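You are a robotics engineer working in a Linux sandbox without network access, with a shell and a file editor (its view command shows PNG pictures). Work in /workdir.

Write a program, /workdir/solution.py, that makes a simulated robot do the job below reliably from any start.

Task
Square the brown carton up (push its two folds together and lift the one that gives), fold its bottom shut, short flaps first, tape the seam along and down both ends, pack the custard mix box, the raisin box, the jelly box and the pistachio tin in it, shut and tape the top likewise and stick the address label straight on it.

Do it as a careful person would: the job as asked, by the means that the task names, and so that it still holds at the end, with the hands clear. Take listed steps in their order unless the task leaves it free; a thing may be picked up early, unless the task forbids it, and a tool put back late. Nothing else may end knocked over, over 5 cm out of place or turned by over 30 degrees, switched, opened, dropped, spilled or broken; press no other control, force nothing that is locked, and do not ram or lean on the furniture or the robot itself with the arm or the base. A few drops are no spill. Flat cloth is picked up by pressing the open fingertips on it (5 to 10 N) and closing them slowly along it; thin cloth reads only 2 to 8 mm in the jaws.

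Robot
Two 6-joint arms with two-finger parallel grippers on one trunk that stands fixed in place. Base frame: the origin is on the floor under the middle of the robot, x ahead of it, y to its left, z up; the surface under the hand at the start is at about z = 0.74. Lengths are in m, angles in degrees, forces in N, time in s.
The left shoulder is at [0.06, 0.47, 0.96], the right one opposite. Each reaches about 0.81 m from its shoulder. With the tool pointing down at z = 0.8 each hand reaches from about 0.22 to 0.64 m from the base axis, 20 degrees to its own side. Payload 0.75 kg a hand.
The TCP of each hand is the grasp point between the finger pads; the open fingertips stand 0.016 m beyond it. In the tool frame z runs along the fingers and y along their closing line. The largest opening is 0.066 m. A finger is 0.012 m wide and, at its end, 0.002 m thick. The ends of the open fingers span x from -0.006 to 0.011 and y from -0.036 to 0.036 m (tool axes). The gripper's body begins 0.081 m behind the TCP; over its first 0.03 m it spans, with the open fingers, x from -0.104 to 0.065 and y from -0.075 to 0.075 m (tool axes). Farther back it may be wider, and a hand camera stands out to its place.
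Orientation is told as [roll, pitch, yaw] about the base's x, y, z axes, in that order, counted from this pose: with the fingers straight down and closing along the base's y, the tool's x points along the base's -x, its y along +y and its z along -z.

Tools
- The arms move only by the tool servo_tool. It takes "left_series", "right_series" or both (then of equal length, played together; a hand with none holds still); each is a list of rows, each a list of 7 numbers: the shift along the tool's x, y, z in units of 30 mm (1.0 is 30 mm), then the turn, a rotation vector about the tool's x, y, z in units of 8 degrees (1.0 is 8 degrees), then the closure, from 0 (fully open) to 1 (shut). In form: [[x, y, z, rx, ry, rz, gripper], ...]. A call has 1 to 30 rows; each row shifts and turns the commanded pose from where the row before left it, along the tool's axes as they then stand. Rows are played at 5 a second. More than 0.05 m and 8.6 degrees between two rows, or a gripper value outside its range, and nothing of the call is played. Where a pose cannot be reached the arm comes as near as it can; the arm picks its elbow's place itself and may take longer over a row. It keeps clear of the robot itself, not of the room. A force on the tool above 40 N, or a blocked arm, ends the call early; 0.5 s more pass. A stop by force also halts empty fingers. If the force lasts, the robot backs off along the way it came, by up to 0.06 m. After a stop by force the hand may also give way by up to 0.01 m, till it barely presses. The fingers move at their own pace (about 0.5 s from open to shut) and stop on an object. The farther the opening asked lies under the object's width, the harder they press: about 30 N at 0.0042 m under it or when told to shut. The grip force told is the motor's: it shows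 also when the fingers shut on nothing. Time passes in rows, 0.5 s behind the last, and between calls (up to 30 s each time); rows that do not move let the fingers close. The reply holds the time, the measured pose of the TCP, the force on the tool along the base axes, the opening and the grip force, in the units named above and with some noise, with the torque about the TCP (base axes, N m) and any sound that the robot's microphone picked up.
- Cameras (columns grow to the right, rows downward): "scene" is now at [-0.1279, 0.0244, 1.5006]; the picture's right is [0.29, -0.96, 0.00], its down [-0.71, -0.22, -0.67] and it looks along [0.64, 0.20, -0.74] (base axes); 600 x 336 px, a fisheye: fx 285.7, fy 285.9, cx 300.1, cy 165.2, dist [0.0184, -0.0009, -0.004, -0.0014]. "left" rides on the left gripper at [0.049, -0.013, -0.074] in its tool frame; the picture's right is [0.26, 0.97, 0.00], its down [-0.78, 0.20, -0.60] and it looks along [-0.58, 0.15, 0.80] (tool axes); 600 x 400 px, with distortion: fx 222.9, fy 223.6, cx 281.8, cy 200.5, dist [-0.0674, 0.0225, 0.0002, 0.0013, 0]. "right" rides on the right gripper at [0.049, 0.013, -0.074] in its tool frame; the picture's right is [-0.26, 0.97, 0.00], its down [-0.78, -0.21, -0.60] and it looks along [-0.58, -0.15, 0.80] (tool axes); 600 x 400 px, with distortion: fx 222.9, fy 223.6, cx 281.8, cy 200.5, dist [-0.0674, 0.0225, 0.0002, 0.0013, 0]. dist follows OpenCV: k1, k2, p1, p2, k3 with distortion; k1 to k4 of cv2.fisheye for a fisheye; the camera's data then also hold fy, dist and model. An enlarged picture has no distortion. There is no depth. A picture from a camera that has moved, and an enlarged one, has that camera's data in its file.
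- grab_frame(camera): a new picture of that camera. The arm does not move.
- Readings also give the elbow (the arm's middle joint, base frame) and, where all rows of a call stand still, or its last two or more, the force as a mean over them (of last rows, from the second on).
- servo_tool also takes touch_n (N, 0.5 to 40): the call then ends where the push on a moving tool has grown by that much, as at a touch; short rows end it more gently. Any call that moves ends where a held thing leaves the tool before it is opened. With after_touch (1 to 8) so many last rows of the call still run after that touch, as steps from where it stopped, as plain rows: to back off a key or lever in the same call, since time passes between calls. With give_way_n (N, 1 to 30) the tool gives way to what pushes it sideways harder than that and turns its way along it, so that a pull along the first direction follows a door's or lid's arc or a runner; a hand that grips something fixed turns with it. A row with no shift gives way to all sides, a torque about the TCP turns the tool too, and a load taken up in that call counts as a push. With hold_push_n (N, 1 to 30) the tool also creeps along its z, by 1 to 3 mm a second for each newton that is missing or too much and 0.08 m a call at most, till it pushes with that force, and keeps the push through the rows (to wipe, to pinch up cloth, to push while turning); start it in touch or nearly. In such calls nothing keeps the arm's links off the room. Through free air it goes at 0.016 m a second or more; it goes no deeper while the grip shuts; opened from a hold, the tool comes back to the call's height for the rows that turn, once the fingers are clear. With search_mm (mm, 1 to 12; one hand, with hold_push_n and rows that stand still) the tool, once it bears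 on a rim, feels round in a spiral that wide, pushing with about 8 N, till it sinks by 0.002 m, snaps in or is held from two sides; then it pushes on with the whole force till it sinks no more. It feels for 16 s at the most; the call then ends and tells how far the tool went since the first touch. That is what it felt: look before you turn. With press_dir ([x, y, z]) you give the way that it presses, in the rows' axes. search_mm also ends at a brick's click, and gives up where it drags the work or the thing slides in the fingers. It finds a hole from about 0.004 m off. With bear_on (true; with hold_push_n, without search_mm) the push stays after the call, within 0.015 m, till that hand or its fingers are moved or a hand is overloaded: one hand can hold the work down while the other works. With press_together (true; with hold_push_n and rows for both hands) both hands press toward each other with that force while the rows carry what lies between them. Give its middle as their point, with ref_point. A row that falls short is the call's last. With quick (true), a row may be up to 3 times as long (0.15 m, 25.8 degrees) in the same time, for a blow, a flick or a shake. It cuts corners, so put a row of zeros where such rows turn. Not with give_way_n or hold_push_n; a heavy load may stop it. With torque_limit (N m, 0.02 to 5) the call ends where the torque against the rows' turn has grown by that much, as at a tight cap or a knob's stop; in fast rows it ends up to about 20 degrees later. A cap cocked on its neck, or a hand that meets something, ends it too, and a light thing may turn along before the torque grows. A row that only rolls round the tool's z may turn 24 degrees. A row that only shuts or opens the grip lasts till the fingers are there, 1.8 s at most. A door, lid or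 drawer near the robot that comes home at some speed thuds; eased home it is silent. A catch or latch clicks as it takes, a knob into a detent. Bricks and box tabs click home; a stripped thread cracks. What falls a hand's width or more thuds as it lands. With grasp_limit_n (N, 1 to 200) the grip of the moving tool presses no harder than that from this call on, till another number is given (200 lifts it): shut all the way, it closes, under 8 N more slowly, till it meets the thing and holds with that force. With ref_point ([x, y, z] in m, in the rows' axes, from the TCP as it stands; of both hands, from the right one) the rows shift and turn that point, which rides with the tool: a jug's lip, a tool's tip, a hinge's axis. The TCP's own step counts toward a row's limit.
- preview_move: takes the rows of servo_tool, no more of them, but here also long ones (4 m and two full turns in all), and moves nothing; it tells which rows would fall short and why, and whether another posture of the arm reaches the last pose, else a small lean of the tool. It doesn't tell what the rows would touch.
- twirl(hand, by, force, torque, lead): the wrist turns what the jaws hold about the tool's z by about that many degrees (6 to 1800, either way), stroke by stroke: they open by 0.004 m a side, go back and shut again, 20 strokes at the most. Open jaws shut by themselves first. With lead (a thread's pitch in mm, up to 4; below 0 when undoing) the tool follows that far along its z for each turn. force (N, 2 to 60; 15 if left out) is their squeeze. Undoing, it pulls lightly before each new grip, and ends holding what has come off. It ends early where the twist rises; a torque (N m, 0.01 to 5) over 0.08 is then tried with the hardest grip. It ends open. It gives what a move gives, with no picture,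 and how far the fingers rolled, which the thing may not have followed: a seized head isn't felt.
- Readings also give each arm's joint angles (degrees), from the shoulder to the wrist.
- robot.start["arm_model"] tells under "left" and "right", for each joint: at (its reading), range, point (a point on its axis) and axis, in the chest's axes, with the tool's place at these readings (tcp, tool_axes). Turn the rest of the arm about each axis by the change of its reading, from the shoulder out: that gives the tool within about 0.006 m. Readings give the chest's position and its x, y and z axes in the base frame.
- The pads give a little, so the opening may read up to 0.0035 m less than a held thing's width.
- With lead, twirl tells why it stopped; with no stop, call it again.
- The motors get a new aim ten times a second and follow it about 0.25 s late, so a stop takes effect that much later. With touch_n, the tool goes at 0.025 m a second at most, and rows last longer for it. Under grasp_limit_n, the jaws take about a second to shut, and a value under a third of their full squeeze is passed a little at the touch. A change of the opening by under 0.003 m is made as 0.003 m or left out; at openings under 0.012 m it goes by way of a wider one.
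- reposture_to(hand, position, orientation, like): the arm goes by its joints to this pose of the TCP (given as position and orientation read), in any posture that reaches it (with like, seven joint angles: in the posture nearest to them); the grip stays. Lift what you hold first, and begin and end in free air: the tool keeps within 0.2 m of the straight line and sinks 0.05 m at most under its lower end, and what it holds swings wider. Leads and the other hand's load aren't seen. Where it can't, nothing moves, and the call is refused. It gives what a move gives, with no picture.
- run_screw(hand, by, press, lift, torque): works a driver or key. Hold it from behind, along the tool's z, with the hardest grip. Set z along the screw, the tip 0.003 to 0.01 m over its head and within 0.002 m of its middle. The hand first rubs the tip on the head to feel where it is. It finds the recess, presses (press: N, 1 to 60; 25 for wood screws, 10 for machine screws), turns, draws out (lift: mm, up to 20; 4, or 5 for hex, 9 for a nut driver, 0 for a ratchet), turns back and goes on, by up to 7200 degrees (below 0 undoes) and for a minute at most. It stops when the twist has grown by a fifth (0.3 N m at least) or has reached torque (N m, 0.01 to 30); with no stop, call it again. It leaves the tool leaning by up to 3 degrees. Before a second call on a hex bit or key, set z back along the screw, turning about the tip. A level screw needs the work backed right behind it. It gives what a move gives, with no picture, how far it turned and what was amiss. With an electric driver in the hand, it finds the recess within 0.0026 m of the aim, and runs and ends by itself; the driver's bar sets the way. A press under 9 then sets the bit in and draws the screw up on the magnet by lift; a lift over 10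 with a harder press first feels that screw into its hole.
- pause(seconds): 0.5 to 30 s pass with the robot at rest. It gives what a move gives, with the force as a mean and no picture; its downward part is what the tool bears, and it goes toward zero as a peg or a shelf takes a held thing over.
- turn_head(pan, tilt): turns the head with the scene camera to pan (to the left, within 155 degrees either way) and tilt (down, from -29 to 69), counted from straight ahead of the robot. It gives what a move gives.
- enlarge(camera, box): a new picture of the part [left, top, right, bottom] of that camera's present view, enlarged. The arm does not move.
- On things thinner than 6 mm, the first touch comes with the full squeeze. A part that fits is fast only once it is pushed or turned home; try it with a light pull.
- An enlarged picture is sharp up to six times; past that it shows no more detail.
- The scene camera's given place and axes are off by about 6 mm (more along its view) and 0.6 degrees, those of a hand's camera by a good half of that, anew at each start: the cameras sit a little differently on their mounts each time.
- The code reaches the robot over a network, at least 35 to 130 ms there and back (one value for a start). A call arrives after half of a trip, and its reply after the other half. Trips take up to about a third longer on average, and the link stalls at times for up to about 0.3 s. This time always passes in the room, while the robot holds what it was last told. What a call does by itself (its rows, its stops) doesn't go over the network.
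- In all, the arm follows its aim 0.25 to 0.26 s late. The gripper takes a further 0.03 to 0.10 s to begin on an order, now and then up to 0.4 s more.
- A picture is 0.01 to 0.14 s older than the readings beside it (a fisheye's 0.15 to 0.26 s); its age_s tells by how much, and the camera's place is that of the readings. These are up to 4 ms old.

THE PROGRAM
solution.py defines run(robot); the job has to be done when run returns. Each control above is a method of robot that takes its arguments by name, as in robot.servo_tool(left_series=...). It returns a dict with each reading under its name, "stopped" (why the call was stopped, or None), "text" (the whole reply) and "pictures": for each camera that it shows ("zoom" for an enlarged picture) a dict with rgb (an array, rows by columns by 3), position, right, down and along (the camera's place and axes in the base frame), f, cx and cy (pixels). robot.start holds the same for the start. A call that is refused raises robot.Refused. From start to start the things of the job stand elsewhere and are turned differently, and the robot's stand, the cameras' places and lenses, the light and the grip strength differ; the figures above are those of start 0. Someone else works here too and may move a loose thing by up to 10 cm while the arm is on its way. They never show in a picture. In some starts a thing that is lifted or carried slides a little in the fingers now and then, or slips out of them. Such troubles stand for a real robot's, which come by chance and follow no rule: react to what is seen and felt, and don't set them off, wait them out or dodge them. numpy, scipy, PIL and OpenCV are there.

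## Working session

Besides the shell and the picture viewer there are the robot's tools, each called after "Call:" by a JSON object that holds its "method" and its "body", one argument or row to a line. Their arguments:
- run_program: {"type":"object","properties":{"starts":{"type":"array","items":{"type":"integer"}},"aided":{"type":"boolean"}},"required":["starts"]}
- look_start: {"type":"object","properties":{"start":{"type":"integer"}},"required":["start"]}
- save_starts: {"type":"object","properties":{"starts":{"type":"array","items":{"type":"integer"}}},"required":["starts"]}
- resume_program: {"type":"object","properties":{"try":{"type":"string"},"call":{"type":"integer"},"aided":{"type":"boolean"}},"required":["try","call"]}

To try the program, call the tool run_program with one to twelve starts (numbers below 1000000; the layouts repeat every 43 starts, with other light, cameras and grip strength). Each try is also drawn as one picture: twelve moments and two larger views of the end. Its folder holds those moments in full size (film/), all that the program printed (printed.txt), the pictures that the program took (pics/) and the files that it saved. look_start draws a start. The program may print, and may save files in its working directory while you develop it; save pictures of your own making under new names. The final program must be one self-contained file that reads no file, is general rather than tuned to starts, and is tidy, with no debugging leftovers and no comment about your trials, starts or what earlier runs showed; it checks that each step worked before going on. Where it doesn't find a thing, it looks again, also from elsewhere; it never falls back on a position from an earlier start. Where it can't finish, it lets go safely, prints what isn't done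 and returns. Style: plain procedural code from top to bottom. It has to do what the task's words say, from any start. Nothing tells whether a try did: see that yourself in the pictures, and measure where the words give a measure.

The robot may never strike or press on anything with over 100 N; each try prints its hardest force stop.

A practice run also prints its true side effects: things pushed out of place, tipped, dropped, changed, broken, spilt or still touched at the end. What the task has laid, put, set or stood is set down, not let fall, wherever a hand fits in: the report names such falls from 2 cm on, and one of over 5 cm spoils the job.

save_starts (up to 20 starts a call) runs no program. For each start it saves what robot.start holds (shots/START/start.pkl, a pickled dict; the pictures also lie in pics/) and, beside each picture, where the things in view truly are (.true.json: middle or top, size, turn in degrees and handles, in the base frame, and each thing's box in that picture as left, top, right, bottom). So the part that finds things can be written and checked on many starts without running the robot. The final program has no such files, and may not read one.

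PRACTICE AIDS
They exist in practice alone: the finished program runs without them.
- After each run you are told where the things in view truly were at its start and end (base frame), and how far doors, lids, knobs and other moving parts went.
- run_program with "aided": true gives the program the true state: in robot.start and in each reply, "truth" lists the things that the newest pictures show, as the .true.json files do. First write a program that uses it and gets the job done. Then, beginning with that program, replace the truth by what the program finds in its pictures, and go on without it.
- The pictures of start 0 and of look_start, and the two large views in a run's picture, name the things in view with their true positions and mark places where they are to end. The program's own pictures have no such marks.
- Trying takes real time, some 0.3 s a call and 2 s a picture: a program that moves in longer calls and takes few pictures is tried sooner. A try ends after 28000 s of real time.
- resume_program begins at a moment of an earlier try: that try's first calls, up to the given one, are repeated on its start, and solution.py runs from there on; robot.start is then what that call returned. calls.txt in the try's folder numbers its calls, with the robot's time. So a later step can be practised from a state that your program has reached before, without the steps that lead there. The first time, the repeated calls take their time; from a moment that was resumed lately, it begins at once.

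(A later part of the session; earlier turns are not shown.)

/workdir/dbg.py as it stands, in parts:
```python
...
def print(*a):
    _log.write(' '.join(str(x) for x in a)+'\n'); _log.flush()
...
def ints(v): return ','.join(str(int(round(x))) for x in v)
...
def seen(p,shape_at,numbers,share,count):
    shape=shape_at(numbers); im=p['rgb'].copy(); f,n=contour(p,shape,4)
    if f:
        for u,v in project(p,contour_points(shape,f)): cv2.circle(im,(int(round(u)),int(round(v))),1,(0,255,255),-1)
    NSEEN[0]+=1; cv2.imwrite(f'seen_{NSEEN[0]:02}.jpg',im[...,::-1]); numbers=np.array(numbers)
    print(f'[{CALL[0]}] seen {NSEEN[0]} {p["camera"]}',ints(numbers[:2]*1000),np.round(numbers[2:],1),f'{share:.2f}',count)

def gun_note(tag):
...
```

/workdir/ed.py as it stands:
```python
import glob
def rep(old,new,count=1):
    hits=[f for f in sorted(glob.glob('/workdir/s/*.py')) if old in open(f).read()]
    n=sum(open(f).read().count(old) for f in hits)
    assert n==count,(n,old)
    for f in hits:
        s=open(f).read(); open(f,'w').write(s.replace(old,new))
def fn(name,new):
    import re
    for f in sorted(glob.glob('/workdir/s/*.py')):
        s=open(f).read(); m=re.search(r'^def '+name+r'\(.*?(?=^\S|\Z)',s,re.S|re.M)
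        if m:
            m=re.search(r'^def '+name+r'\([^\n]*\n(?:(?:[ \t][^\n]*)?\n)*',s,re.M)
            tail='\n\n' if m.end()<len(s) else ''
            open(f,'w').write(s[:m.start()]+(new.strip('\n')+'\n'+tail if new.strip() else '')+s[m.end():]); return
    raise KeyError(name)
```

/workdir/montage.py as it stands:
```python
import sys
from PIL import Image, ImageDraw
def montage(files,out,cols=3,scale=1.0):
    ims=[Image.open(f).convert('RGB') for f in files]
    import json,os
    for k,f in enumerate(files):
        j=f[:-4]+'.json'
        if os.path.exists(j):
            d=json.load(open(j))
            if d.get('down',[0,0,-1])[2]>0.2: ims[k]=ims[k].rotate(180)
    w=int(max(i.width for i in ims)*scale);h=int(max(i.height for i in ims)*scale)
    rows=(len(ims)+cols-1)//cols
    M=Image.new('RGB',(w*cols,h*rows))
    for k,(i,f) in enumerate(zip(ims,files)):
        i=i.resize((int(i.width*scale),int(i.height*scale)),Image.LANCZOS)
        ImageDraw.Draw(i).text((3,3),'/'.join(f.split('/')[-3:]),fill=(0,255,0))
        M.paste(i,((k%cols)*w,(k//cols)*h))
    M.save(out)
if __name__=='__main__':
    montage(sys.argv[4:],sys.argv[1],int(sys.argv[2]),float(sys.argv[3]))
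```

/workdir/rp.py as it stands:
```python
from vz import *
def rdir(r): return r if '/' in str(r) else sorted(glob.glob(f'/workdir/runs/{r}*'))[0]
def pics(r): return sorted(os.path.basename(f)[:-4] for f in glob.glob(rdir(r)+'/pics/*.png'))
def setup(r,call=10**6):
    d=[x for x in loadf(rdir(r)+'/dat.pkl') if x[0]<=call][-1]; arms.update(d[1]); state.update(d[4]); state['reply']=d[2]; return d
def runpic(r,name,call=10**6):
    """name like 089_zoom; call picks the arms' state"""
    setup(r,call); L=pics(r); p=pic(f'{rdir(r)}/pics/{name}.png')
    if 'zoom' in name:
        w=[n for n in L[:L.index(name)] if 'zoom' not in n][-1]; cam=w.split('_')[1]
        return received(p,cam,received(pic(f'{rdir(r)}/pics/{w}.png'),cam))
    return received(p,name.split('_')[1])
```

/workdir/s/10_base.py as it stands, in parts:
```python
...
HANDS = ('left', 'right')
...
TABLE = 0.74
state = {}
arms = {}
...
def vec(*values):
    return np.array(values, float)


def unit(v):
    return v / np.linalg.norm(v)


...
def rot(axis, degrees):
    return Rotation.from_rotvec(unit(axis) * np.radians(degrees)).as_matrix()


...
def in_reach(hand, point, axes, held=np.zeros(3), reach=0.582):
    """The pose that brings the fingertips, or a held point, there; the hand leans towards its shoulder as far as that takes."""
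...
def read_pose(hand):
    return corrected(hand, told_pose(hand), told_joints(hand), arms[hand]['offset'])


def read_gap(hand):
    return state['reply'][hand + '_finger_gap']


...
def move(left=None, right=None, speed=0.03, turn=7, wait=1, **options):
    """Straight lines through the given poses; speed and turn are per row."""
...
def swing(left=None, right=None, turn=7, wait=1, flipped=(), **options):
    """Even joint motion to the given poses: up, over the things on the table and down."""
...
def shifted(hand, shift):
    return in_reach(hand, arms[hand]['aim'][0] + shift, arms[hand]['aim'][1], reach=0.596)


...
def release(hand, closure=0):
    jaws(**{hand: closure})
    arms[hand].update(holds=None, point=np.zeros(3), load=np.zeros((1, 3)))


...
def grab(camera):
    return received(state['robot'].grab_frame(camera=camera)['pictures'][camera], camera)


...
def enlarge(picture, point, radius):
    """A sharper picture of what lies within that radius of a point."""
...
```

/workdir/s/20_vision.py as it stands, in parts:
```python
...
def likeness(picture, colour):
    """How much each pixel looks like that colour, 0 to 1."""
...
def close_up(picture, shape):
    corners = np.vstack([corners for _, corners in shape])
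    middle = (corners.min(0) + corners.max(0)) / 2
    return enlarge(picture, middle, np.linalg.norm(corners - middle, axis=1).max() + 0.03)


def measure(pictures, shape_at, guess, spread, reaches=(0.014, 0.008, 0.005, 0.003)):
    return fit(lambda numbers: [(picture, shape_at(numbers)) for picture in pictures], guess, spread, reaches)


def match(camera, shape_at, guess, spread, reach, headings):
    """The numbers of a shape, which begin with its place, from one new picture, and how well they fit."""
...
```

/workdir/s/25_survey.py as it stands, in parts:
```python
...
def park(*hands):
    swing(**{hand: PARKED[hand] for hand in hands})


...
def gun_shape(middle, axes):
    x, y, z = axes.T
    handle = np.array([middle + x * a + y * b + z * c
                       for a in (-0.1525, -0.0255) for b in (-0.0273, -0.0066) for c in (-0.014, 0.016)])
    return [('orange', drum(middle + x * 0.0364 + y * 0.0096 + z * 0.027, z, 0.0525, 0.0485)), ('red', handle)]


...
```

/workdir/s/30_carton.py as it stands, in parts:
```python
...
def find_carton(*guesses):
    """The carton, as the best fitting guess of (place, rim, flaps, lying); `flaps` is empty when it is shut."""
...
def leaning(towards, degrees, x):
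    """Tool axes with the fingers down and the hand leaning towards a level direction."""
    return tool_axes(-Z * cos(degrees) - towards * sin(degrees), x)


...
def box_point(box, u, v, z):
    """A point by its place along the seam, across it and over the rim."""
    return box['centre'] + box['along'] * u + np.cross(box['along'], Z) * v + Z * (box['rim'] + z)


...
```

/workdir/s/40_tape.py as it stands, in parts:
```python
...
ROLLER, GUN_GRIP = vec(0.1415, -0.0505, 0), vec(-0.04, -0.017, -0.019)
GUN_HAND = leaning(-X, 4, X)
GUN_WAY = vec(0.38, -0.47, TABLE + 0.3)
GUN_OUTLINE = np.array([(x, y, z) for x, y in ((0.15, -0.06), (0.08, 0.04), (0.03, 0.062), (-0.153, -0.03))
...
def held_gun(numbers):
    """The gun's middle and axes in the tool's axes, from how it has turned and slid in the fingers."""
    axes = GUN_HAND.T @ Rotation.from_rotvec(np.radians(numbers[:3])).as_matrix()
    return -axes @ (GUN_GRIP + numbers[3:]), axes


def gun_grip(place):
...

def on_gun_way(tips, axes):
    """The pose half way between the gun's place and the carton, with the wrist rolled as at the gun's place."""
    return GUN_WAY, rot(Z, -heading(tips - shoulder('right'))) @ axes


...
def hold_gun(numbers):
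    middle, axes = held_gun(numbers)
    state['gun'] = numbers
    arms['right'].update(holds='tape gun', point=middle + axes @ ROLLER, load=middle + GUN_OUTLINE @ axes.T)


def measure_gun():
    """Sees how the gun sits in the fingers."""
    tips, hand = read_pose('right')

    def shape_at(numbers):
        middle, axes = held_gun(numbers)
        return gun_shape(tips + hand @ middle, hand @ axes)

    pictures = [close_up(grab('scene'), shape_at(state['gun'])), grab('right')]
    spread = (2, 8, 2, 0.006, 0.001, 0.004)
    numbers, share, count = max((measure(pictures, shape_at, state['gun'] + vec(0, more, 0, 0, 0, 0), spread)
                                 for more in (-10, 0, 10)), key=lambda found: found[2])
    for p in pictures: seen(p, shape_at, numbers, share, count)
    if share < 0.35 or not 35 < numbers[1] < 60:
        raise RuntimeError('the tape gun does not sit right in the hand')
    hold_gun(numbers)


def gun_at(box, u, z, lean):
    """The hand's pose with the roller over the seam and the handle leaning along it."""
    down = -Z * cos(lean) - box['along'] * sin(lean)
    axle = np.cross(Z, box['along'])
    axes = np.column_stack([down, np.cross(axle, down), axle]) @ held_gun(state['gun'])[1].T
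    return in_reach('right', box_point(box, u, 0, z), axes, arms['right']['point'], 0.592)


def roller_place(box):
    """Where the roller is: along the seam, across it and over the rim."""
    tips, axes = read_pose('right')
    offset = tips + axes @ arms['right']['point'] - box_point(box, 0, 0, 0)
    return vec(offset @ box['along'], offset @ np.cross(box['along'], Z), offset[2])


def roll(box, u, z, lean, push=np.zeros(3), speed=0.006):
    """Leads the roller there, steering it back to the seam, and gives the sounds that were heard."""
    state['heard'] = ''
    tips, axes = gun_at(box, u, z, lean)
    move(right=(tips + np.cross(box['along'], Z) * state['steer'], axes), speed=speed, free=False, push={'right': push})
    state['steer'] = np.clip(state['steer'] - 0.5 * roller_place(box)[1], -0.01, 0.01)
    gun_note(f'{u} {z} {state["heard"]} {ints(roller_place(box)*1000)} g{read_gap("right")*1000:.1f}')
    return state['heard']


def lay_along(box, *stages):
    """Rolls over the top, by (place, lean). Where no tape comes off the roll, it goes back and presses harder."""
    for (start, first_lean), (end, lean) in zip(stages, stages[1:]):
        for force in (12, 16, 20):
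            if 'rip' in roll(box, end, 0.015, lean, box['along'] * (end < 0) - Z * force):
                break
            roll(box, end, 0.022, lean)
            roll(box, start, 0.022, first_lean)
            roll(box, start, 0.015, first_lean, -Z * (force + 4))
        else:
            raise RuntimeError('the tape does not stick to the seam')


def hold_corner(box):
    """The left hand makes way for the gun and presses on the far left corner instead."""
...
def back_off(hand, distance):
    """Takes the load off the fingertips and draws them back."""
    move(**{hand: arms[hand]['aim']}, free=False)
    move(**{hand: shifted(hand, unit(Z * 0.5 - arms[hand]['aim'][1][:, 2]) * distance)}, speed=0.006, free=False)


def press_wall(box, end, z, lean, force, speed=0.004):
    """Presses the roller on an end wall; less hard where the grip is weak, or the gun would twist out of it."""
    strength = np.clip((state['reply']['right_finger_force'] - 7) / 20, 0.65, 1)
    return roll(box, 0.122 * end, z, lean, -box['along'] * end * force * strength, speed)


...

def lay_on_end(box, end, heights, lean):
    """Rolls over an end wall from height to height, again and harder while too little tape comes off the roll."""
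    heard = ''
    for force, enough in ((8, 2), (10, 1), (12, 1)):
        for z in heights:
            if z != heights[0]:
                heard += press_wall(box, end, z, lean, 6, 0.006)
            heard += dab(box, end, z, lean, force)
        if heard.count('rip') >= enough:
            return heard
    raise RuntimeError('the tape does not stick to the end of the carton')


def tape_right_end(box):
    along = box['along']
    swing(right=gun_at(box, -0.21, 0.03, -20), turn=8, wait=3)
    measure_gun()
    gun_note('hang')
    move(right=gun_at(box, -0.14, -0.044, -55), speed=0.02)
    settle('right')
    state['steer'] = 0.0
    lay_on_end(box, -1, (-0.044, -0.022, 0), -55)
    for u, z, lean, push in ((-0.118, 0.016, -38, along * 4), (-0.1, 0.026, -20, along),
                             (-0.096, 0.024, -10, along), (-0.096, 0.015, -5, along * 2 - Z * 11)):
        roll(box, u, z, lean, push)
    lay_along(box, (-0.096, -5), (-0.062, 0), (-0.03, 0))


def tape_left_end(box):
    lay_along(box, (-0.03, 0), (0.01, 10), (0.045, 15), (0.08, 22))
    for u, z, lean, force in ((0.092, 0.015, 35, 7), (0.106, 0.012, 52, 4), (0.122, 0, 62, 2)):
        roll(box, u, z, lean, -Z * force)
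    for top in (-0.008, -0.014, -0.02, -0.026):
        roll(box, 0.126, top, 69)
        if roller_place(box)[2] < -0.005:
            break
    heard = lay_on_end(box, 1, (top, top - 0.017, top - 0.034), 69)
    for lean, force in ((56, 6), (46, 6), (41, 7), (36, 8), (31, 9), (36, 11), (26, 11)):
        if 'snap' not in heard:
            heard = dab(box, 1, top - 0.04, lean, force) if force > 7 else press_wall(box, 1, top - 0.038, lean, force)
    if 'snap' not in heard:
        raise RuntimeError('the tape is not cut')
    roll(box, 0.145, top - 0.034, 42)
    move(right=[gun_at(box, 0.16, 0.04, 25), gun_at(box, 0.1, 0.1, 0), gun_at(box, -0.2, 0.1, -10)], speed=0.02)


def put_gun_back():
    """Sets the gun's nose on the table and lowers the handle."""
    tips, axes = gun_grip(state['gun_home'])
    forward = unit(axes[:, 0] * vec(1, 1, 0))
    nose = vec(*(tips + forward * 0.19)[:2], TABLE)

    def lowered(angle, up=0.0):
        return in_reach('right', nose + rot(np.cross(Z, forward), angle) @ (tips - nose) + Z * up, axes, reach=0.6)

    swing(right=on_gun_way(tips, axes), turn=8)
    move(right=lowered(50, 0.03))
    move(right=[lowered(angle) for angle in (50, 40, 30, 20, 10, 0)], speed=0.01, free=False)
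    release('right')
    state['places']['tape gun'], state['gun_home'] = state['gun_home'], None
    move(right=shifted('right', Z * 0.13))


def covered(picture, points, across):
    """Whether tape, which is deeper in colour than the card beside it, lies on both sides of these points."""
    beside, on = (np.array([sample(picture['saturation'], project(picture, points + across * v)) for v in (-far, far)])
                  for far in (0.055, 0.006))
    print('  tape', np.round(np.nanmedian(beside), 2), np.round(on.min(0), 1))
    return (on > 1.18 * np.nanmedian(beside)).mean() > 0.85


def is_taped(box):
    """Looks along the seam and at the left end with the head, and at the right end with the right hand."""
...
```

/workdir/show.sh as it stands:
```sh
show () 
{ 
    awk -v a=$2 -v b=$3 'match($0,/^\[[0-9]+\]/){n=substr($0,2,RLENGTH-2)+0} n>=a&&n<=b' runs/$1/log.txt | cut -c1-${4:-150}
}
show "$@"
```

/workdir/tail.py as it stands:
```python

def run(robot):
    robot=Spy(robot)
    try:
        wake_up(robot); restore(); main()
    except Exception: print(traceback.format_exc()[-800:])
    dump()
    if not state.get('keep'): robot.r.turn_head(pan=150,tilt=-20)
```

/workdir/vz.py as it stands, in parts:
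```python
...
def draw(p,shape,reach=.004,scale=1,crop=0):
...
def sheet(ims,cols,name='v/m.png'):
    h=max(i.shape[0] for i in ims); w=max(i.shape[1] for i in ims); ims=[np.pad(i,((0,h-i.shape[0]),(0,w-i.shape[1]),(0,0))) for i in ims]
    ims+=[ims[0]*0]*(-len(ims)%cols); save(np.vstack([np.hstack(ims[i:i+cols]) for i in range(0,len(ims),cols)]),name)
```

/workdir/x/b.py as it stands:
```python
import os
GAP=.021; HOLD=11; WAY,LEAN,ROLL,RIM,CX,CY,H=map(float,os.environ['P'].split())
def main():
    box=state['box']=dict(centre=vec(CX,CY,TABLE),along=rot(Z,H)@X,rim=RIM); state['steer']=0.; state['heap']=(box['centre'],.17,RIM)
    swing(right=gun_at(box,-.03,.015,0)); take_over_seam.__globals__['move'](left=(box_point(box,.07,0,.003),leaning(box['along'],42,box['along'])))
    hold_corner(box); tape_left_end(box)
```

```bash
cd /workdir && cp -r s s_101 && cat > /tmp/e.py <<'E'
from ed import *
fn('measure_gun','''
def gun_in_hand(numbers):
    (tips, hand), (middle, axes) = read_pose('right'), held_gun(numbers)
    return gun_shape(tips + hand @ middle, hand @ axes)


def measure_gun(pictures, guesses, spread):
    """Notes how the gun sits in the fingers, and gives how well that fits the pictures."""
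    numbers, share, count = max((measure(pictures, gun_in_hand, guess, spread) for guess in guesses), key=lambda found: found[2])
    if len(guesses) > 1: [seen(p, gun_in_hand, numbers, share, count) for p in pictures]
    state['share'] = share
    hold_gun(numbers)
    return share * (count > 20)


def gun_sits_well():
    """Follows with the hand's camera how the gun gives way in the fingers."""
    share = measure_gun([grab('right')], [state['gun']], (2, 4, 4, 0.001, 0.0005, 0.001))
    return share > 0.4 and 28 < state['gun'][1] < 60 and 0.019 < read_gap('right') < 0.0262
''')
rep("@ held_gun(state['gun'])[1].T\n","@ held_gun(state['gun'] * (0, 1, 0, 0, 0, 0))[1].T\n")
fn('roller_place','''
def roller_place(box):
    """Where the roller is: along the seam, across it and over the rim."""
    tips, axes = read_pose('right')
    offset = tips + axes @ arms['right']['point'] - box_point(box, 0, 0, 0)
    return vec(offset @ box['along'], offset @ np.cross(box['along'], Z), offset[2])
''')
fn('roll','''
def roll(box, u, z, lean, push=np.zeros(3), speed=0.006):
    """Leads the roller there and gives the sounds that were heard. What the arm misses by is made up for next time."""
    state['heard'] = ''
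    tips, axes = gun_at(box, u, z, lean)
    move(right=(tips + state['steer'], axes), speed=speed, free=False, push={'right': push})
    miss = box_point(box, *roller_place(box)) - box_point(box, u, 0, z)
    miss = miss - push * (push @ miss) / max(push @ push, 1e-6)
    state['steer'] = np.clip(state['steer'] - 0.6 * miss, -0.015, 0.015)
    well = gun_sits_well()
    gun_note(f'{u:.3f} {z:.3f} L{lean:.0f} F{np.linalg.norm(push):.1f} {state["heard"]} {ints(roller_place(box)*1000)} g{read_gap("right")*1000:.1f} n={ints(state["gun"]*(1,1,1,1e3,1e3,1e3))} s={state["share"]:.1f} st={ints(box_axes(box)@state["steer"]*1000)}')
    if not well:
        raise RuntimeError('the tape gun has slipped in the fingers')
    return state['heard']
''')
fn('lay_along','''
def lay_along(box, *places):
    """Rolls over the top from place to place. Where no tape comes off the roll, it goes back and presses harder."""
    for start, end in zip(places, places[1:]):
        for force in (11, 15, 19):
            if force > 11 or abs(roller_place(box)[1]) > 0.006:
                for u in roller_place(box)[0], start:
                    roll(box, u, 0.024, UPRIGHT_GUN)
                roll(box, start, 0.016, UPRIGHT_GUN, -Z * force)
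            if 'rip' in roll(box, end, 0.016, UPRIGHT_GUN, -Z * force):
                break
        else:
            raise RuntimeError('the tape does not stick to the seam')
''')
rep("GUN_HAND = leaning(-X, 4, X)\n","GUN_HAND, UPRIGHT_GUN = leaning(-X, 4, X), 9\n")
fn('press_wall','''
def press_wall(box, end, z, lean, force):
    """Presses the roller on an end wall; less hard as the gun twists in the fingers, or it would come out of them."""
    force *= np.clip((10 - abs(state['gun'][2])) / 4, 0.4, 1)
    return roll(box, 0.122 * end, z, lean, -box['along'] * end * force, 0.004)
''')
fn('dab','')
fn('lay_on_end','''
def hover(box, u, z, lean):
    """Brings the roller to that place beside the carton, and makes sure that it has got there."""
    for _ in range(4):
        roll(box, u, z, lean, speed=0.01)
        if np.linalg.norm(roller_place(box) - (u, 0, z)) < 0.004:
            return
''')
fn('tape_right_end','''
def tape_right_end(box):
    """Lays the tape up the right wall, over the edge and along the top as far as the left hand allows."""
    along = box['along']
    swing(right=gun_at(box, -0.21, 0.03, -20), turn=8, wait=3)
    measure_gun([close_up(grab('scene'), gun_in_hand(state['gun'])), grab('right')],
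                [state['gun'] + vec(0, more, 0, 0, 0, 0) for more in (-10, 0, 10)], (2, 8, 2, 0.006, 0.001, 0.004))
    if not gun_sits_well():
        raise RuntimeError('the tape gun does not sit right in the hand')
    gun_note('hang')
    state['steer'] = np.zeros(3)
    for force in (6, 7.5, 9):
        move(right=gun_at(box, -0.15, -0.044, -55), speed=0.02)
        hover(box, -0.128, -0.044, -55)
        for _ in range(2):
            press_wall(box, -1, -0.044, -55, force)
        heard = ''.join(press_wall(box, -1, z, -55, force) for z in (-0.033, -0.022, -0.012, -0.003))
        roll(box, -0.126, 0.004, -50)
        roll(box, -0.118, 0.024, -25, speed=0.01)
        hover(box, -0.1, 0.025, UPRIGHT_GUN)
        heard += roll(box, -0.1, 0.016, UPRIGHT_GUN, -Z * 11)
        if 'rip' in heard and 'snap' not in heard:
            return lay_along(box, -0.1, -0.065, -0.03)
        move(right=[gun_at(box, -0.1, 0.035, 0), gun_at(box, -0.16, 0.03, -25)], speed=0.015)
    raise RuntimeError('the tape does not stick to the right end')
''')
fn('tape_left_end','''
def tape_left_end(box):
    """Lays the tape along the rest of the top, over the edge and down the left wall, and cuts it there."""
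    lay_along(box, -0.03, 0.005, 0.04, 0.075)
    for force in (6, 7.5, 9):
        roll(box, 0.098, 0.016, UPRIGHT_GUN, -Z * 11)
        roll(box, 0.1, 0.024, UPRIGHT_GUN)
        roll(box, 0.122, 0.018, 45, speed=0.01)
        hover(box, 0.129, -0.002, 69)
        heard = ''.join(press_wall(box, 1, z, 69, force) for z in (-0.002, -0.004, -0.013, -0.023, -0.033, -0.043))
        if 'rip' in heard and 'snap' not in heard:
            break
        move(right=[gun_at(box, 0.145, -0.04, 69), gun_at(box, 0.14, 0.03, 45)], speed=0.015)
        hover(box, 0.07, 0.026, UPRIGHT_GUN)
        roll(box, 0.07, 0.016, UPRIGHT_GUN, -Z * 11)
    else:
        raise RuntimeError('the tape does not stick to the left end')
    for lean in (56, 46, 41, 36, 31, 26):
        if 'snap' in press_wall(box, 1, -0.046, lean, force):
            break
    else:
        raise RuntimeError('the tape is not cut')
    move(right=gun_at(box, 0.145, -0.04, 42), speed=0.006, free=False)
    move(right=[gun_at(box, 0.16, 0.04, 25), gun_at(box, 0.1, 0.1, 0), gun_at(box, -0.2, 0.1, -10)], speed=0.02)
''')
fn('put_gun_back','''
def put_gun_back():
    """Sets the gun's nose on the table and lowers the handle; if it has slipped, the head sees first how it hangs."""
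    tips, axes = gun_grip(state['gun_home'])
    forward = unit(axes[:, 0] * vec(1, 1, 0))
    nose = vec(*(tips + forward * 0.19)[:2], TABLE)

    def lowered(angle, up=0.0):
        arm = tips + forward * state['gun'][3] - nose
        return in_reach('right', nose + rot(np.cross(Z, forward), angle) @ arm + Z * up, axes, reach=0.6)

    swing(right=on_gun_way(tips, axes, 0.05), turn=8, wait=3)
    if not gun_sits_well():
        measure_gun([enlarge(grab('scene'), GUN_WAY, 0.2)],
                    [vec(0, turn, 0, slide, 0, 0) for turn in range(25, 96, 10) for slide in np.arange(0.01, -0.1, -0.015)],
                    (5, 6, 8, 0.008, 0.002, 0.005))
    gun_note(f'lay down n={ints(state["gun"]*(1,1,1,1e3,1e3,1e3))} s={state["share"]:.1f}')
    steepest = min(state['gun'][1] + 4, 85)
    move(right=lowered(steepest, 0.035))
    move(right=[lowered(angle) for angle in np.linspace(steepest, 0, 8)], speed=0.01, free=False)
    release('right')
    state['places']['tape gun'], state['gun_home'] = state['gun_home'], None
    move(right=shifted('right', Z * 0.13))
''')
rep("def on_gun_way(tips, axes):","def on_gun_way(tips, axes, up=0.0):")
rep("    return GUN_WAY, rot(","    return GUN_WAY + Z * up, rot(")
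E
PYTHONPATH=.:$PYTHONPATH python3 /tmp/e.py && cat >> dbg.py <<'E'
def box_axes(box): return np.array([box['along'],np.cross(box['along'],Z),Z])
E
cat > x/q.py <<'E'
def main():
    box=state['box']
    tape_right_end(box)
    hold_corner(box)
    tape_left_end(box)
    put_gun_back()
    back_off('left', 0.05)
    release('left')
    park(*HANDS)
    print(is_taped(find_carton((box['place'], box['rim'], (), False))))
    state['keep']=True
E
./show.sh 101_start54 558 568 120; ./b.py k,q 101_start54 564
```

```text
[560] gun 0.0221 11.9 |l 336,-163,116 e-1,0,6 F-2,5,26 |r 452,-584,8 e-2,1,-2 F0,0,3
[563] gun 0.0218 19.5 |r 451,-587,164 e-3,-2,-1 F3,-1,-6
[568] seen 47 scene 344,45714 [0.5 0.  0.  0. ] 0.57 120
[568] seen 48 right 344,45714 [0.5 0.  0.  0. ] 0.57 120
[568] hang true=-211,-5,29 dR=1,0,0 c=368,-222
resume 101_start54 564
```

Call:
{"method": "resume_program", "body": {
  "try": "101_start54",
  "call": 564,
  "aided": true
}}

```text
start 54: the program ran to its end; ended at 1126 s after 41 calls; force stops 0; side effects: kit carton back top is still touched; kit carton front top is still touched; kit gun is still touched; picture: runs/104_start54/film.png
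truly, at the start (base frame, m): brown carton middle [0.452, -0.134, 0.742], turned -104.0 degrees; custard mix box middle [0.288, 0.095, 0.771], turned -87.0 degrees; brown carton inside top [0.406, -0.123, 0.818], turned -104.0 degrees; raisin box middle [0.398, 0.09, 0.765], turned -87.0 degrees; jelly box middle [0.398, 0.21, 0.764], turned -3.0 degrees; pistachio tin middle [0.288, 0.22, 0.771], turned -90.0 degrees; address label middle [0.571, 0.067, 0.815], turned -70.0 degrees; brown carton front bottom flap middle [0.363, -0.112, 0.742], turned to 0.0 degrees (shut 90.0, open 0.0); brown carton left bottom flap middle [0.374, -0.084, 0.748], turned to 0.0 degrees (shut 90.0, open 0.0); brown carton left wall middle [0.459, -0.105, 0.748], turned to 2.0 degrees (shut 90.0, open 0.0); brown carton back bottom flap middle [0.328, -0.258, 0.751], turned to 0.0 degrees (shut 90.0, open 0.0); brown carton back wall middle [0.416, -0.28, 0.751], turned to 178.0 degrees (shut 90.0, open 0.0); brown carton left top flap middle [0.544, -0.126, 0.748], turned to 0.0 degrees (shut 90.0, open 0.0); brown carton front top flap middle [0.541, -0.156, 0.742], turned to 0.0 degrees (shut 90.0, open 0.0); brown carton back top flap middle [0.505, -0.301, 0.751], turned to 0.0 degrees (shut 90.0, open 0.0); goods board middle [0.348, 0.15, 0.745], turned -90.0 degrees
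truly, at the end (base frame, m): brown carton middle [0.435, -0.184, 0.795], turned -59.0 degrees; custard mix box middle [0.393, -0.261, 0.768], turned -59.0 degrees; brown carton inside top [0.369, -0.223, 0.748], turned -59.0 degrees; raisin box middle [0.348, -0.184, 0.805], turned 121.0 degrees; jelly box middle [0.393, -0.262, 0.803], turned -58.0 degrees; pistachio tin middle [0.342, -0.183, 0.769], turned 122.0 degrees; address label middle [0.571, 0.067, 0.815], turned -70.0 degrees; brown carton left top flap middle [0.332, -0.164, 0.844], turned to 90.0 degrees (shut 90.0, open 0.0); brown carton left wall middle [0.313, -0.131, 0.795], turned to 90.8 degrees (shut 90.0, open 0.0); red tape gun middle [0.499, -0.447, 0.837], turned 123.0 degrees; brown carton back top flap middle [0.334, -0.241, 0.848], turned to 90.3 degrees (shut 90.0, open 0.0); brown carton front top flap middle [0.402, -0.203, 0.848], turned to 90.3 degrees (shut 90.0, open 0.0); brown carton left bottom flap middle [0.332, -0.164, 0.745], turned to 89.7 degrees (shut 90.0, open 0.0); brown carton back wall middle [0.302, -0.261, 0.795], turned to 89.2 degrees (shut 90.0, open 0.0); brown carton back bottom flap middle [0.334, -0.241, 0.742], turned to 90.0 degrees (shut 90.0, open 0.0); brown carton front bottom flap middle [0.402, -0.203, 0.742], turned to 90.0 degrees (shut 90.0, open 0.0)
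truly, parts that move: brown carton front bottom flap turns from 90 (shut) to 0 (open) degrees: 0 at the start, -3.3 to 90.3 on the way, 90 at the end; brown carton left bottom flap turns from 90 (shut) to 0 (open) degrees: 0 at the start, 0 to 98.2 on the way, 89.7 at the end; brown carton left wall turns from 90 (shut) to 0 (open) degrees: 2 at the start, 2 to 135 on the way, 90.8 at the end; brown carton back bottom flap turns from 90 (shut) to 0 (open) degrees: 0 at the start, -10 to 90.3 on the way, 90 at the end; brown carton back wall turns from 90 (shut) to 0 (open) degrees: 178 at the start, 45 to 178 on the way, 89.2 at the end; brown carton left top flap turns from 90 (shut) to 0 (open) degrees: 0 at the start, -5.6 to 105.2 on the way, 90 at the end; brown carton front top flap turns from 90 (shut) to 0 (open) degrees: 0 at the start, -40.2 to 90.3 on the way, 90.3 at the end; brown carton back top flap turns from 90 (shut) to 0 (open) degrees: 0 at the start, -50.2 to 90.3 on the way, 90.3 at the end
```

```bash
cd /workdir && cut -c1-160 $(ls -d runs/1* | tail -1)/log.txt
```

```text
[4] seen 1 scene 367,45731 [0.6 0.  0.  0. ] 0.53 116
[4] seen 2 right 367,45731 [0.6 0.  0.  0. ] 0.53 116
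[5] hang true=-210,-10,30 dR=-1,-2,0 c=368,-222
[8] -0.128 -0.044 L-55 F0.0  -126,1,-46 g21.8 n=1,46,0,3,1,3 s=0.6 st=-1,0,2 true=-124,-7,-49 dR=-2,-1,1 c=368,-222
[10] -0.122 -0.044 L-55 F6.0 rip, snap, rip -124,-1,-52 g22.4 n=2,46,3,3,1,2 s=0.5 st=-1,0,1 true=-120,-9,-55 dR=-1,-1,0 c=368,-222
[12] -0.122 -0.044 L-55 F6.0  -124,-2,-51 g23.0 n=2,46,6,3,1,2 s=0.4 st=-1,1,1 true=-121,-9,-56 dR=-1,-1,1 c=368,-222
[14] -0.122 -0.033 L-55 F6.0 snap, rip -125,4,-39 g23.7 n=1,48,8,3,1,3 s=0.5 st=-1,2,1 true=-122,-12,-44 dR=-2,-3,0 c=368,-222
[16] -0.122 -0.022 L-55 F2.4 rip -125,0,-23 g23.7 n=1,48,9,3,1,3 s=0.4 st=-1,2,2 true=-121,-13,-25 dR=0,-3,0 c=368,-222
[18] -0.122 -0.012 L-55 F2.4  -125,1,-13 g23.7 n=1,48,8,4,1,3 s=0.4 st=-1,2,3 true=-121,-16,-15 dR=-1,-4,0 c=368,-222
[20] -0.122 -0.003 L-55 F2.4  -125,1,-3 g23.7 n=1,48,9,4,1,3 s=0.4 st=-1,1,3 true=-121,-16,-5 dR=-1,-4,0 c=368,-222
[22] -0.126 0.004 L-50 F0.0  -126,-10,8 g23.7 n=2,45,7,4,1,2 s=0.5 st=0,1,2 true=-121,-12,5 dR=0,1,0 c=368,-222
[24] -0.118 0.024 L-25 F0.0  -103,5,39 g22.1 n=2,46,1,4,1,2 s=0.6 st=0,1,-1 true=-97,-1,35 dR=-2,-1,0 c=368,-222
[26] -0.100 0.025 L9 F0.0  -88,-7,28 g21.8 n=1,44,-1,3,0,2 s=0.6 st=-4,0,-3 true=-88,-4,24 dR=0,2,1 c=368,-222
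[28] -0.100 0.025 L9 F0.0  -97,0,27 g21.8 n=1,44,-1,2,0,2 s=0.6 st=-6,0,-4 true=-98,2,24 dR=0,1,1 c=368,-222
[30] -0.100 0.016 L9 F11.0 rip -100,-2,17 g21.8 n=0,42,0,1,0,2 s=0.8 st=-6,-3,-4 true=-98,-3,15 dR=0,1,1 c=368,-222
[34] -0.128 -0.044 L-55 F0.0  -134,5,-53 g21.8 n=1,44,0,1,1,2 s=0.6 st=-3,-2,0 true=-129,0,-56 dR=-1,0,0 c=368,-222
[36] -0.128 -0.044 L-55 F0.0  -131,3,-47 g21.8 n=2,45,0,1,1,2 s=0.5 st=-1,-1,2 true=-128,-6,-51 dR=-2,-1,0 c=368,-222
[38] -0.128 -0.044 L-55 F0.0  -130,-1,-43 g21.8 n=2,45,0,1,1,2 s=0.5 st=0,-1,1 true=-126,-10,-47 dR=-2,-1,1 c=368,-222
[40] -0.122 -0.044 L-55 F7.5 snap, rip, snap, rip -125,5,-64 g23.7 n=2,47,8,1,1,2 s=0.4 st=0,0,0 true=-121,-9,-68 dR=-1,-3,0 c=368,-222
Traceback (most recent call last):
  File "solution.py", line 2241, in run
    wake_up(robot); restore(); main()
                               ~~~~^^
  File "solution.py", line 2225, in main
    tape_right_end(box)
    ~~~~~~~~~~~~~~^^^^^
  File "solution.py", line 1547, in tape_right_end
    press_wall(box, -1, -0.044, -55, force)
    ~~~~~~~~~~^^^^^^^^^^^^^^^^^^^^^^^^^^^^^
  File "solution.py", line 1522, in press_wall
    return roll(box, 0.122 * end, z, lean, -box['along'] * end * force, 0.004)
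  File "solution.py", line 1482, in roll
    raise RuntimeError('the tape gun has slipped in the fingers')
RuntimeError: the tape gun has slipped in the fingers
```

```bash
cd /workdir && cat > /tmp/t.py <<'E'
from rp import *
r='101_start54'
setup(r,564); pl=state['gun_home']; print(pl)
best=[]
for n in pics(r):
    if n.endswith('right'):
        p=pic(f'{rdir(r)}/pics/{n}.png'); d=np.linalg.norm(vec(*p['position'])[:2]-pl[:2])
        if d<0.2: best.append((n,round(d,3),round(p['position'][2],3)))
print(best)
E
PYTHONPATH=.:$PYTHONPATH python3 /tmp/t.py; ls runs/101_start54/seen_* | head -12 | tr '\n' ' '; ./show.sh 101_start54 0 60 120 | head -12
```

```text
[ 0.4771 -0.5485 34.7537]
[('046_right', np.float64(0.083), np.float64(1.039)), ('195_right', np.float64(0.034), np.float64(0.953)), ('199_right', np.float64(0.041), np.float64(0.896)), ('211_right', np.float64(0.037), np.float64(1.156)), ('296_right', np.float64(0.116), np.float64(1.086)), ('596_right', np.float64(0.037), np.float64(0.953)), ('599_right', np.float64(0.038), np.float64(0.894)), ('610_right', np.float64(0.032), np.float64(1.083)), ('672_right', np.float64(0.087), np.float64(1.009)), ('696_right', np.float64(0.038), np.float64(0.951)), ('698_right', np.float64(0.039), np.float64(0.893)), ('709_right', np.float64(0.025), np.float64(1.083)), ('770_right', np.float64(0.083), np.float64(1.011))]
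runs/101_start54/seen_01.jpg runs/101_start54/seen_02.jpg runs/101_start54/seen_03.jpg runs/101_start54/seen_04.jpg runs/101_start54/seen_05.jpg runs/101_start54/seen_06.jpg runs/101_start54/seen_07.jpg runs/101_start54/seen_08.jpg runs/101_start54/seen_09.jpg runs/101_start54/seen_10.jpg runs/101_start54/seen_11.jpg runs/101_start54/seen_12.jpg == 0 find the things [0] t=0.0
edge 0.226
[5] seen 1 scene 291,91 [92.7] 1.00 80
[7] seen 2 scene 291,216 [0.] 0.91 29
[9] seen 3 scene 402,206 [-3.1] 0.95 62
[11] seen 4 scene 402,86 [92.3] 1.00 62
[13] seen 5 scene 440,-213 [75.6] 0.52 150
[15] seen 6 scene 474,-561 [34.2] 0.64 111
  lies [-0.  -0.1] 1.0 80
  lies [-0.1 -0.1] 0.91 31
  lies [0. 0.] 1.0 65
  lies [ 0.1 -0.1] 1.0 62
```

```bash
cd /workdir && python3 montage.py v/m.png 2 1.0 runs/101_start54/pics/046_right.png runs/101_start54/seen_06.jpg runs/104_start54/film/$(ls runs/104_start54/film | tail -1)
```

```text
(no output)
```

View /workdir/v/m.png

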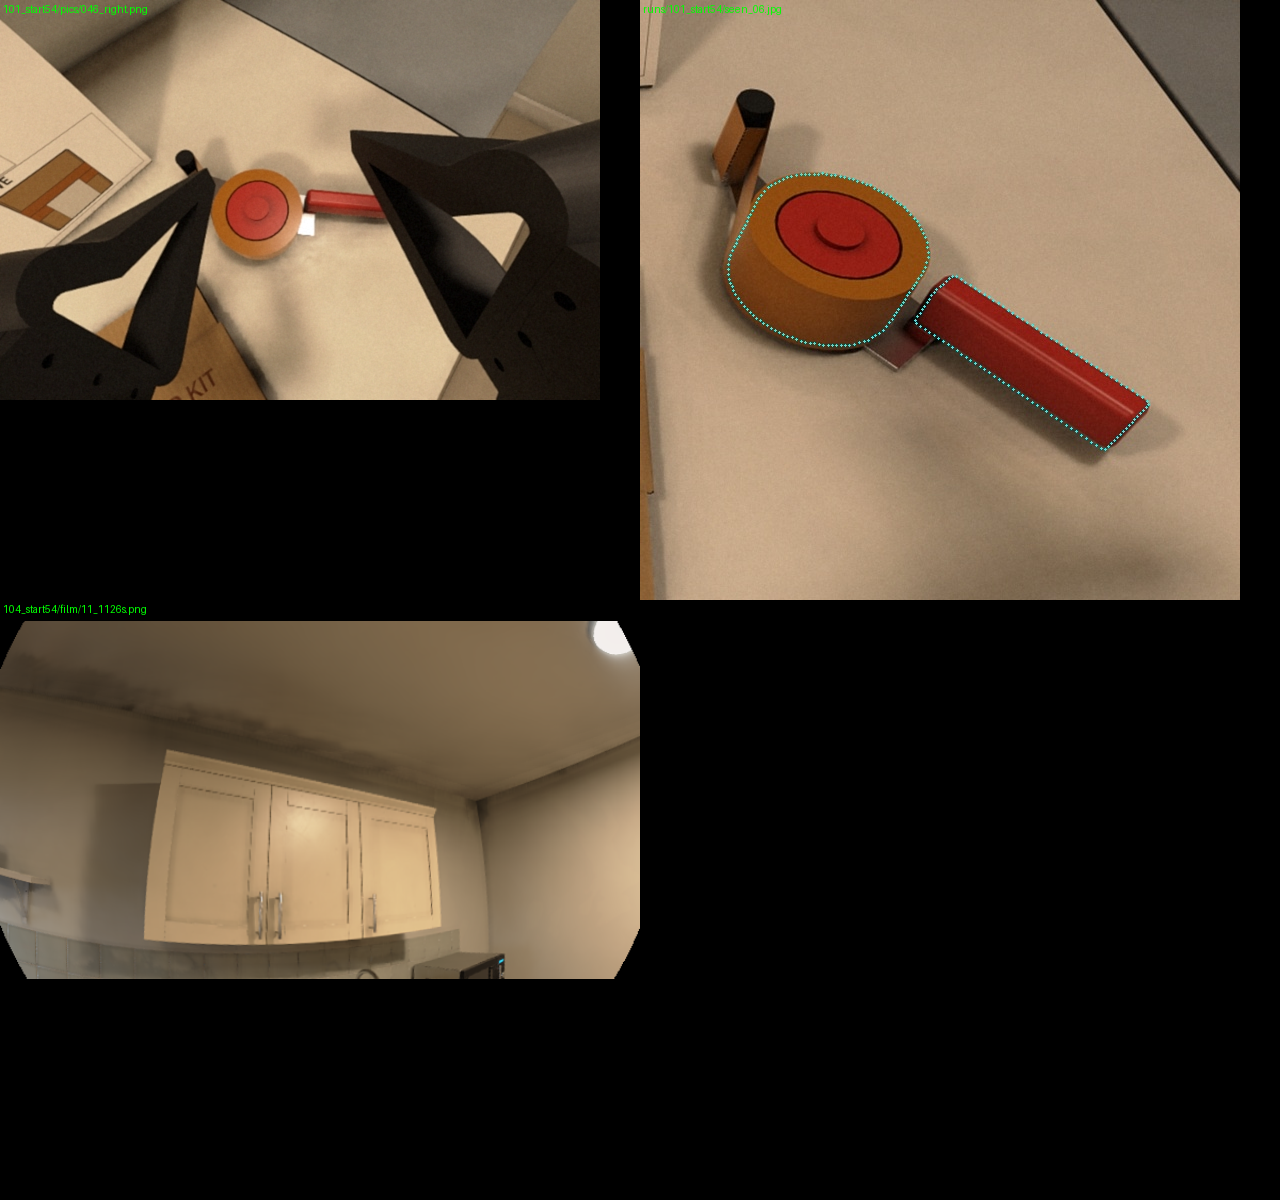

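```bash
cd /workdir && python3 - <<'E'
import glob,re
n=0
for r in sorted(glob.glob('runs/09[0-9]_*')+glob.glob('runs/10[0-3]_*')):
    try: L=[l.rstrip() for l in open(r+'/log.txt') if ' true=' in l]
    except FileNotFoundError: continue
    first=False
    for i,l in enumerate(L):
        if ' hang ' in l: first=True; continue
        m=re.match(r'\[\d+\] (-?[\d.]+) (-?[\d.]+) ([a-z, ]*) ',l)
        if not m: continue
        u=float(m.group(1))
        if 'snap' in l and u<0.1:
            f=lambda s:re.sub(r' c=.*','',s)
            print(r[5:],'F' if first else ' ',f(L[i-1])[f(L[i-1]).index(' g'):] if ' g' in L[i-1] else '','->',f(l)); n+=1
        if 'rip' in l: first=False
print(n)
E
```

```text
093_start25    g29.2 true=95,9,15 dR=16,-10,-15 -> [199] 0.01 0.022 snap, rip 35,12,58 g27.9 true=95,6,15 dR=14,-9,-14
101_start2    g22.4 true=-11,-2,14 dR=9,-2,-4 -> [721] 0.01 0.015 snap 11,-13,-7 g22.7 true=40,-81,19 dR=7,-24,-5
101_start2    g21.7 true=40,-22,15 dR=-1,-6,0 -> [797] 0.08 0.015 snap 87,-12,-4 g21.7 true=96,-81,20 dR=0,-23,0
101_start2    g21.7 true=13,-19,16 dR=0,-7,-1 -> [876] 0.045 0.015 snap 40,-18,-10 g21.7 true=48,-94,20 dR=-1,-25,0
101_start48    g22.1 true=-124,-3,-53 dR=0,0,2 -> [791] -0.122 -0.022 snap, rip, snap, rip -116,-3,-22 g23.2 true=-125,-5,-45 dR=0,0,6
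101_start48 F  g22.0 true=-126,-4,-50 dR=0,0,0 -> [859] -0.122 -0.044 rip, snap, rip -121,0,-44 g22.3 true=-125,-3,-55 dR=0,0,3
101_start48    g22.3 true=-125,-3,-55 dR=0,0,3 -> [860] -0.122 -0.022 snap, rip -118,-3,-24 g23.0 true=-124,-5,-40 dR=0,0,4
101_start48    g22.0 true=-21,-11,15 dR=4,-2,-1 -> [884] 0.01 0.015 snap 11,-22,-13 g22.1 true=28,-103,16 dR=4,-26,-3
101_start50 F  g21.8 true=-121,-4,-48 dR=-1,0,0 -> [545] -0.122 -0.044 rip, snap, rip -122,-1,-45 g22.1 true=-121,-5,-54 dR=0,0,3
101_start50    g22.1 true=-121,-5,-54 dR=0,0,3 -> [546] -0.122 -0.022 snap, rip -119,-3,-24 g22.4 true=-121,-5,-41 dR=0,0,5
101_start57    g21.8 true=-146,0,-55 dR=0,0,1 -> [770] -0.122 -0.022 snap, rip -118,0,-28 g22.1 true=-147,-4,-42 dR=-1,-1,3
102_start45    g11.0 true=-93,-203,2 dR=-5,-34,-1 -> [1] -0.096 0.024 snap, rip, snap -89,2,28 g11.0 true=-90,-167,6 dR=14,-30,5
12
```

```bash
cd /workdir && cat > /tmp/t.py <<'E'
from rp import *
import re,sys
r=sys.argv[1]
log=[l for l in open(rdir(r)+'/log.txt') if 'dR=' in l and ' n=' in l]
names=[n for n in pics(r) if n.endswith('right')][-len(log):]
ims=[]
for k in map(int,sys.argv[2:]):
    n,l=names[k],log[k]
    call=int(l[1:l.index(']')])
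    p=runpic(r,n,call); print(n,l[:150].strip())
    sh=gun_in_hand(state['gun'])
    ims.append(draw(p,sh,.003))
    ims.append((np.dstack([likeness(p,'red'),likeness(p,'orange'),p['value'].clip(0,1)*.5])*255).astype(np.uint8))
sheet(ims,2)
E
PYTHONPATH=.:$PYTHONPATH python3 /tmp/t.py 104_start54 0 4 11
```

```text
627_right [8] -0.128 -0.044 L-55 F0.0  -126,1,-46 g21.8 n=1,46,0,3,1,3 s=0.6 st=-1,0,2 true=-124,-7,-49 dR=-2,-1,1 c=368,-222
635_right [16] -0.122 -0.022 L-55 F2.4 rip -125,0,-23 g23.7 n=1,48,9,3,1,3 s=0.4 st=-1,2,2 true=-121,-13,-25 dR=0,-3,0 c=368,-222
649_right [30] -0.100 0.016 L9 F11.0 rip -100,-2,17 g21.8 n=0,42,0,1,0,2 s=0.8 st=-6,-3,-4 true=-98,-3,15 dR=0,1,1 c=368,-222
```

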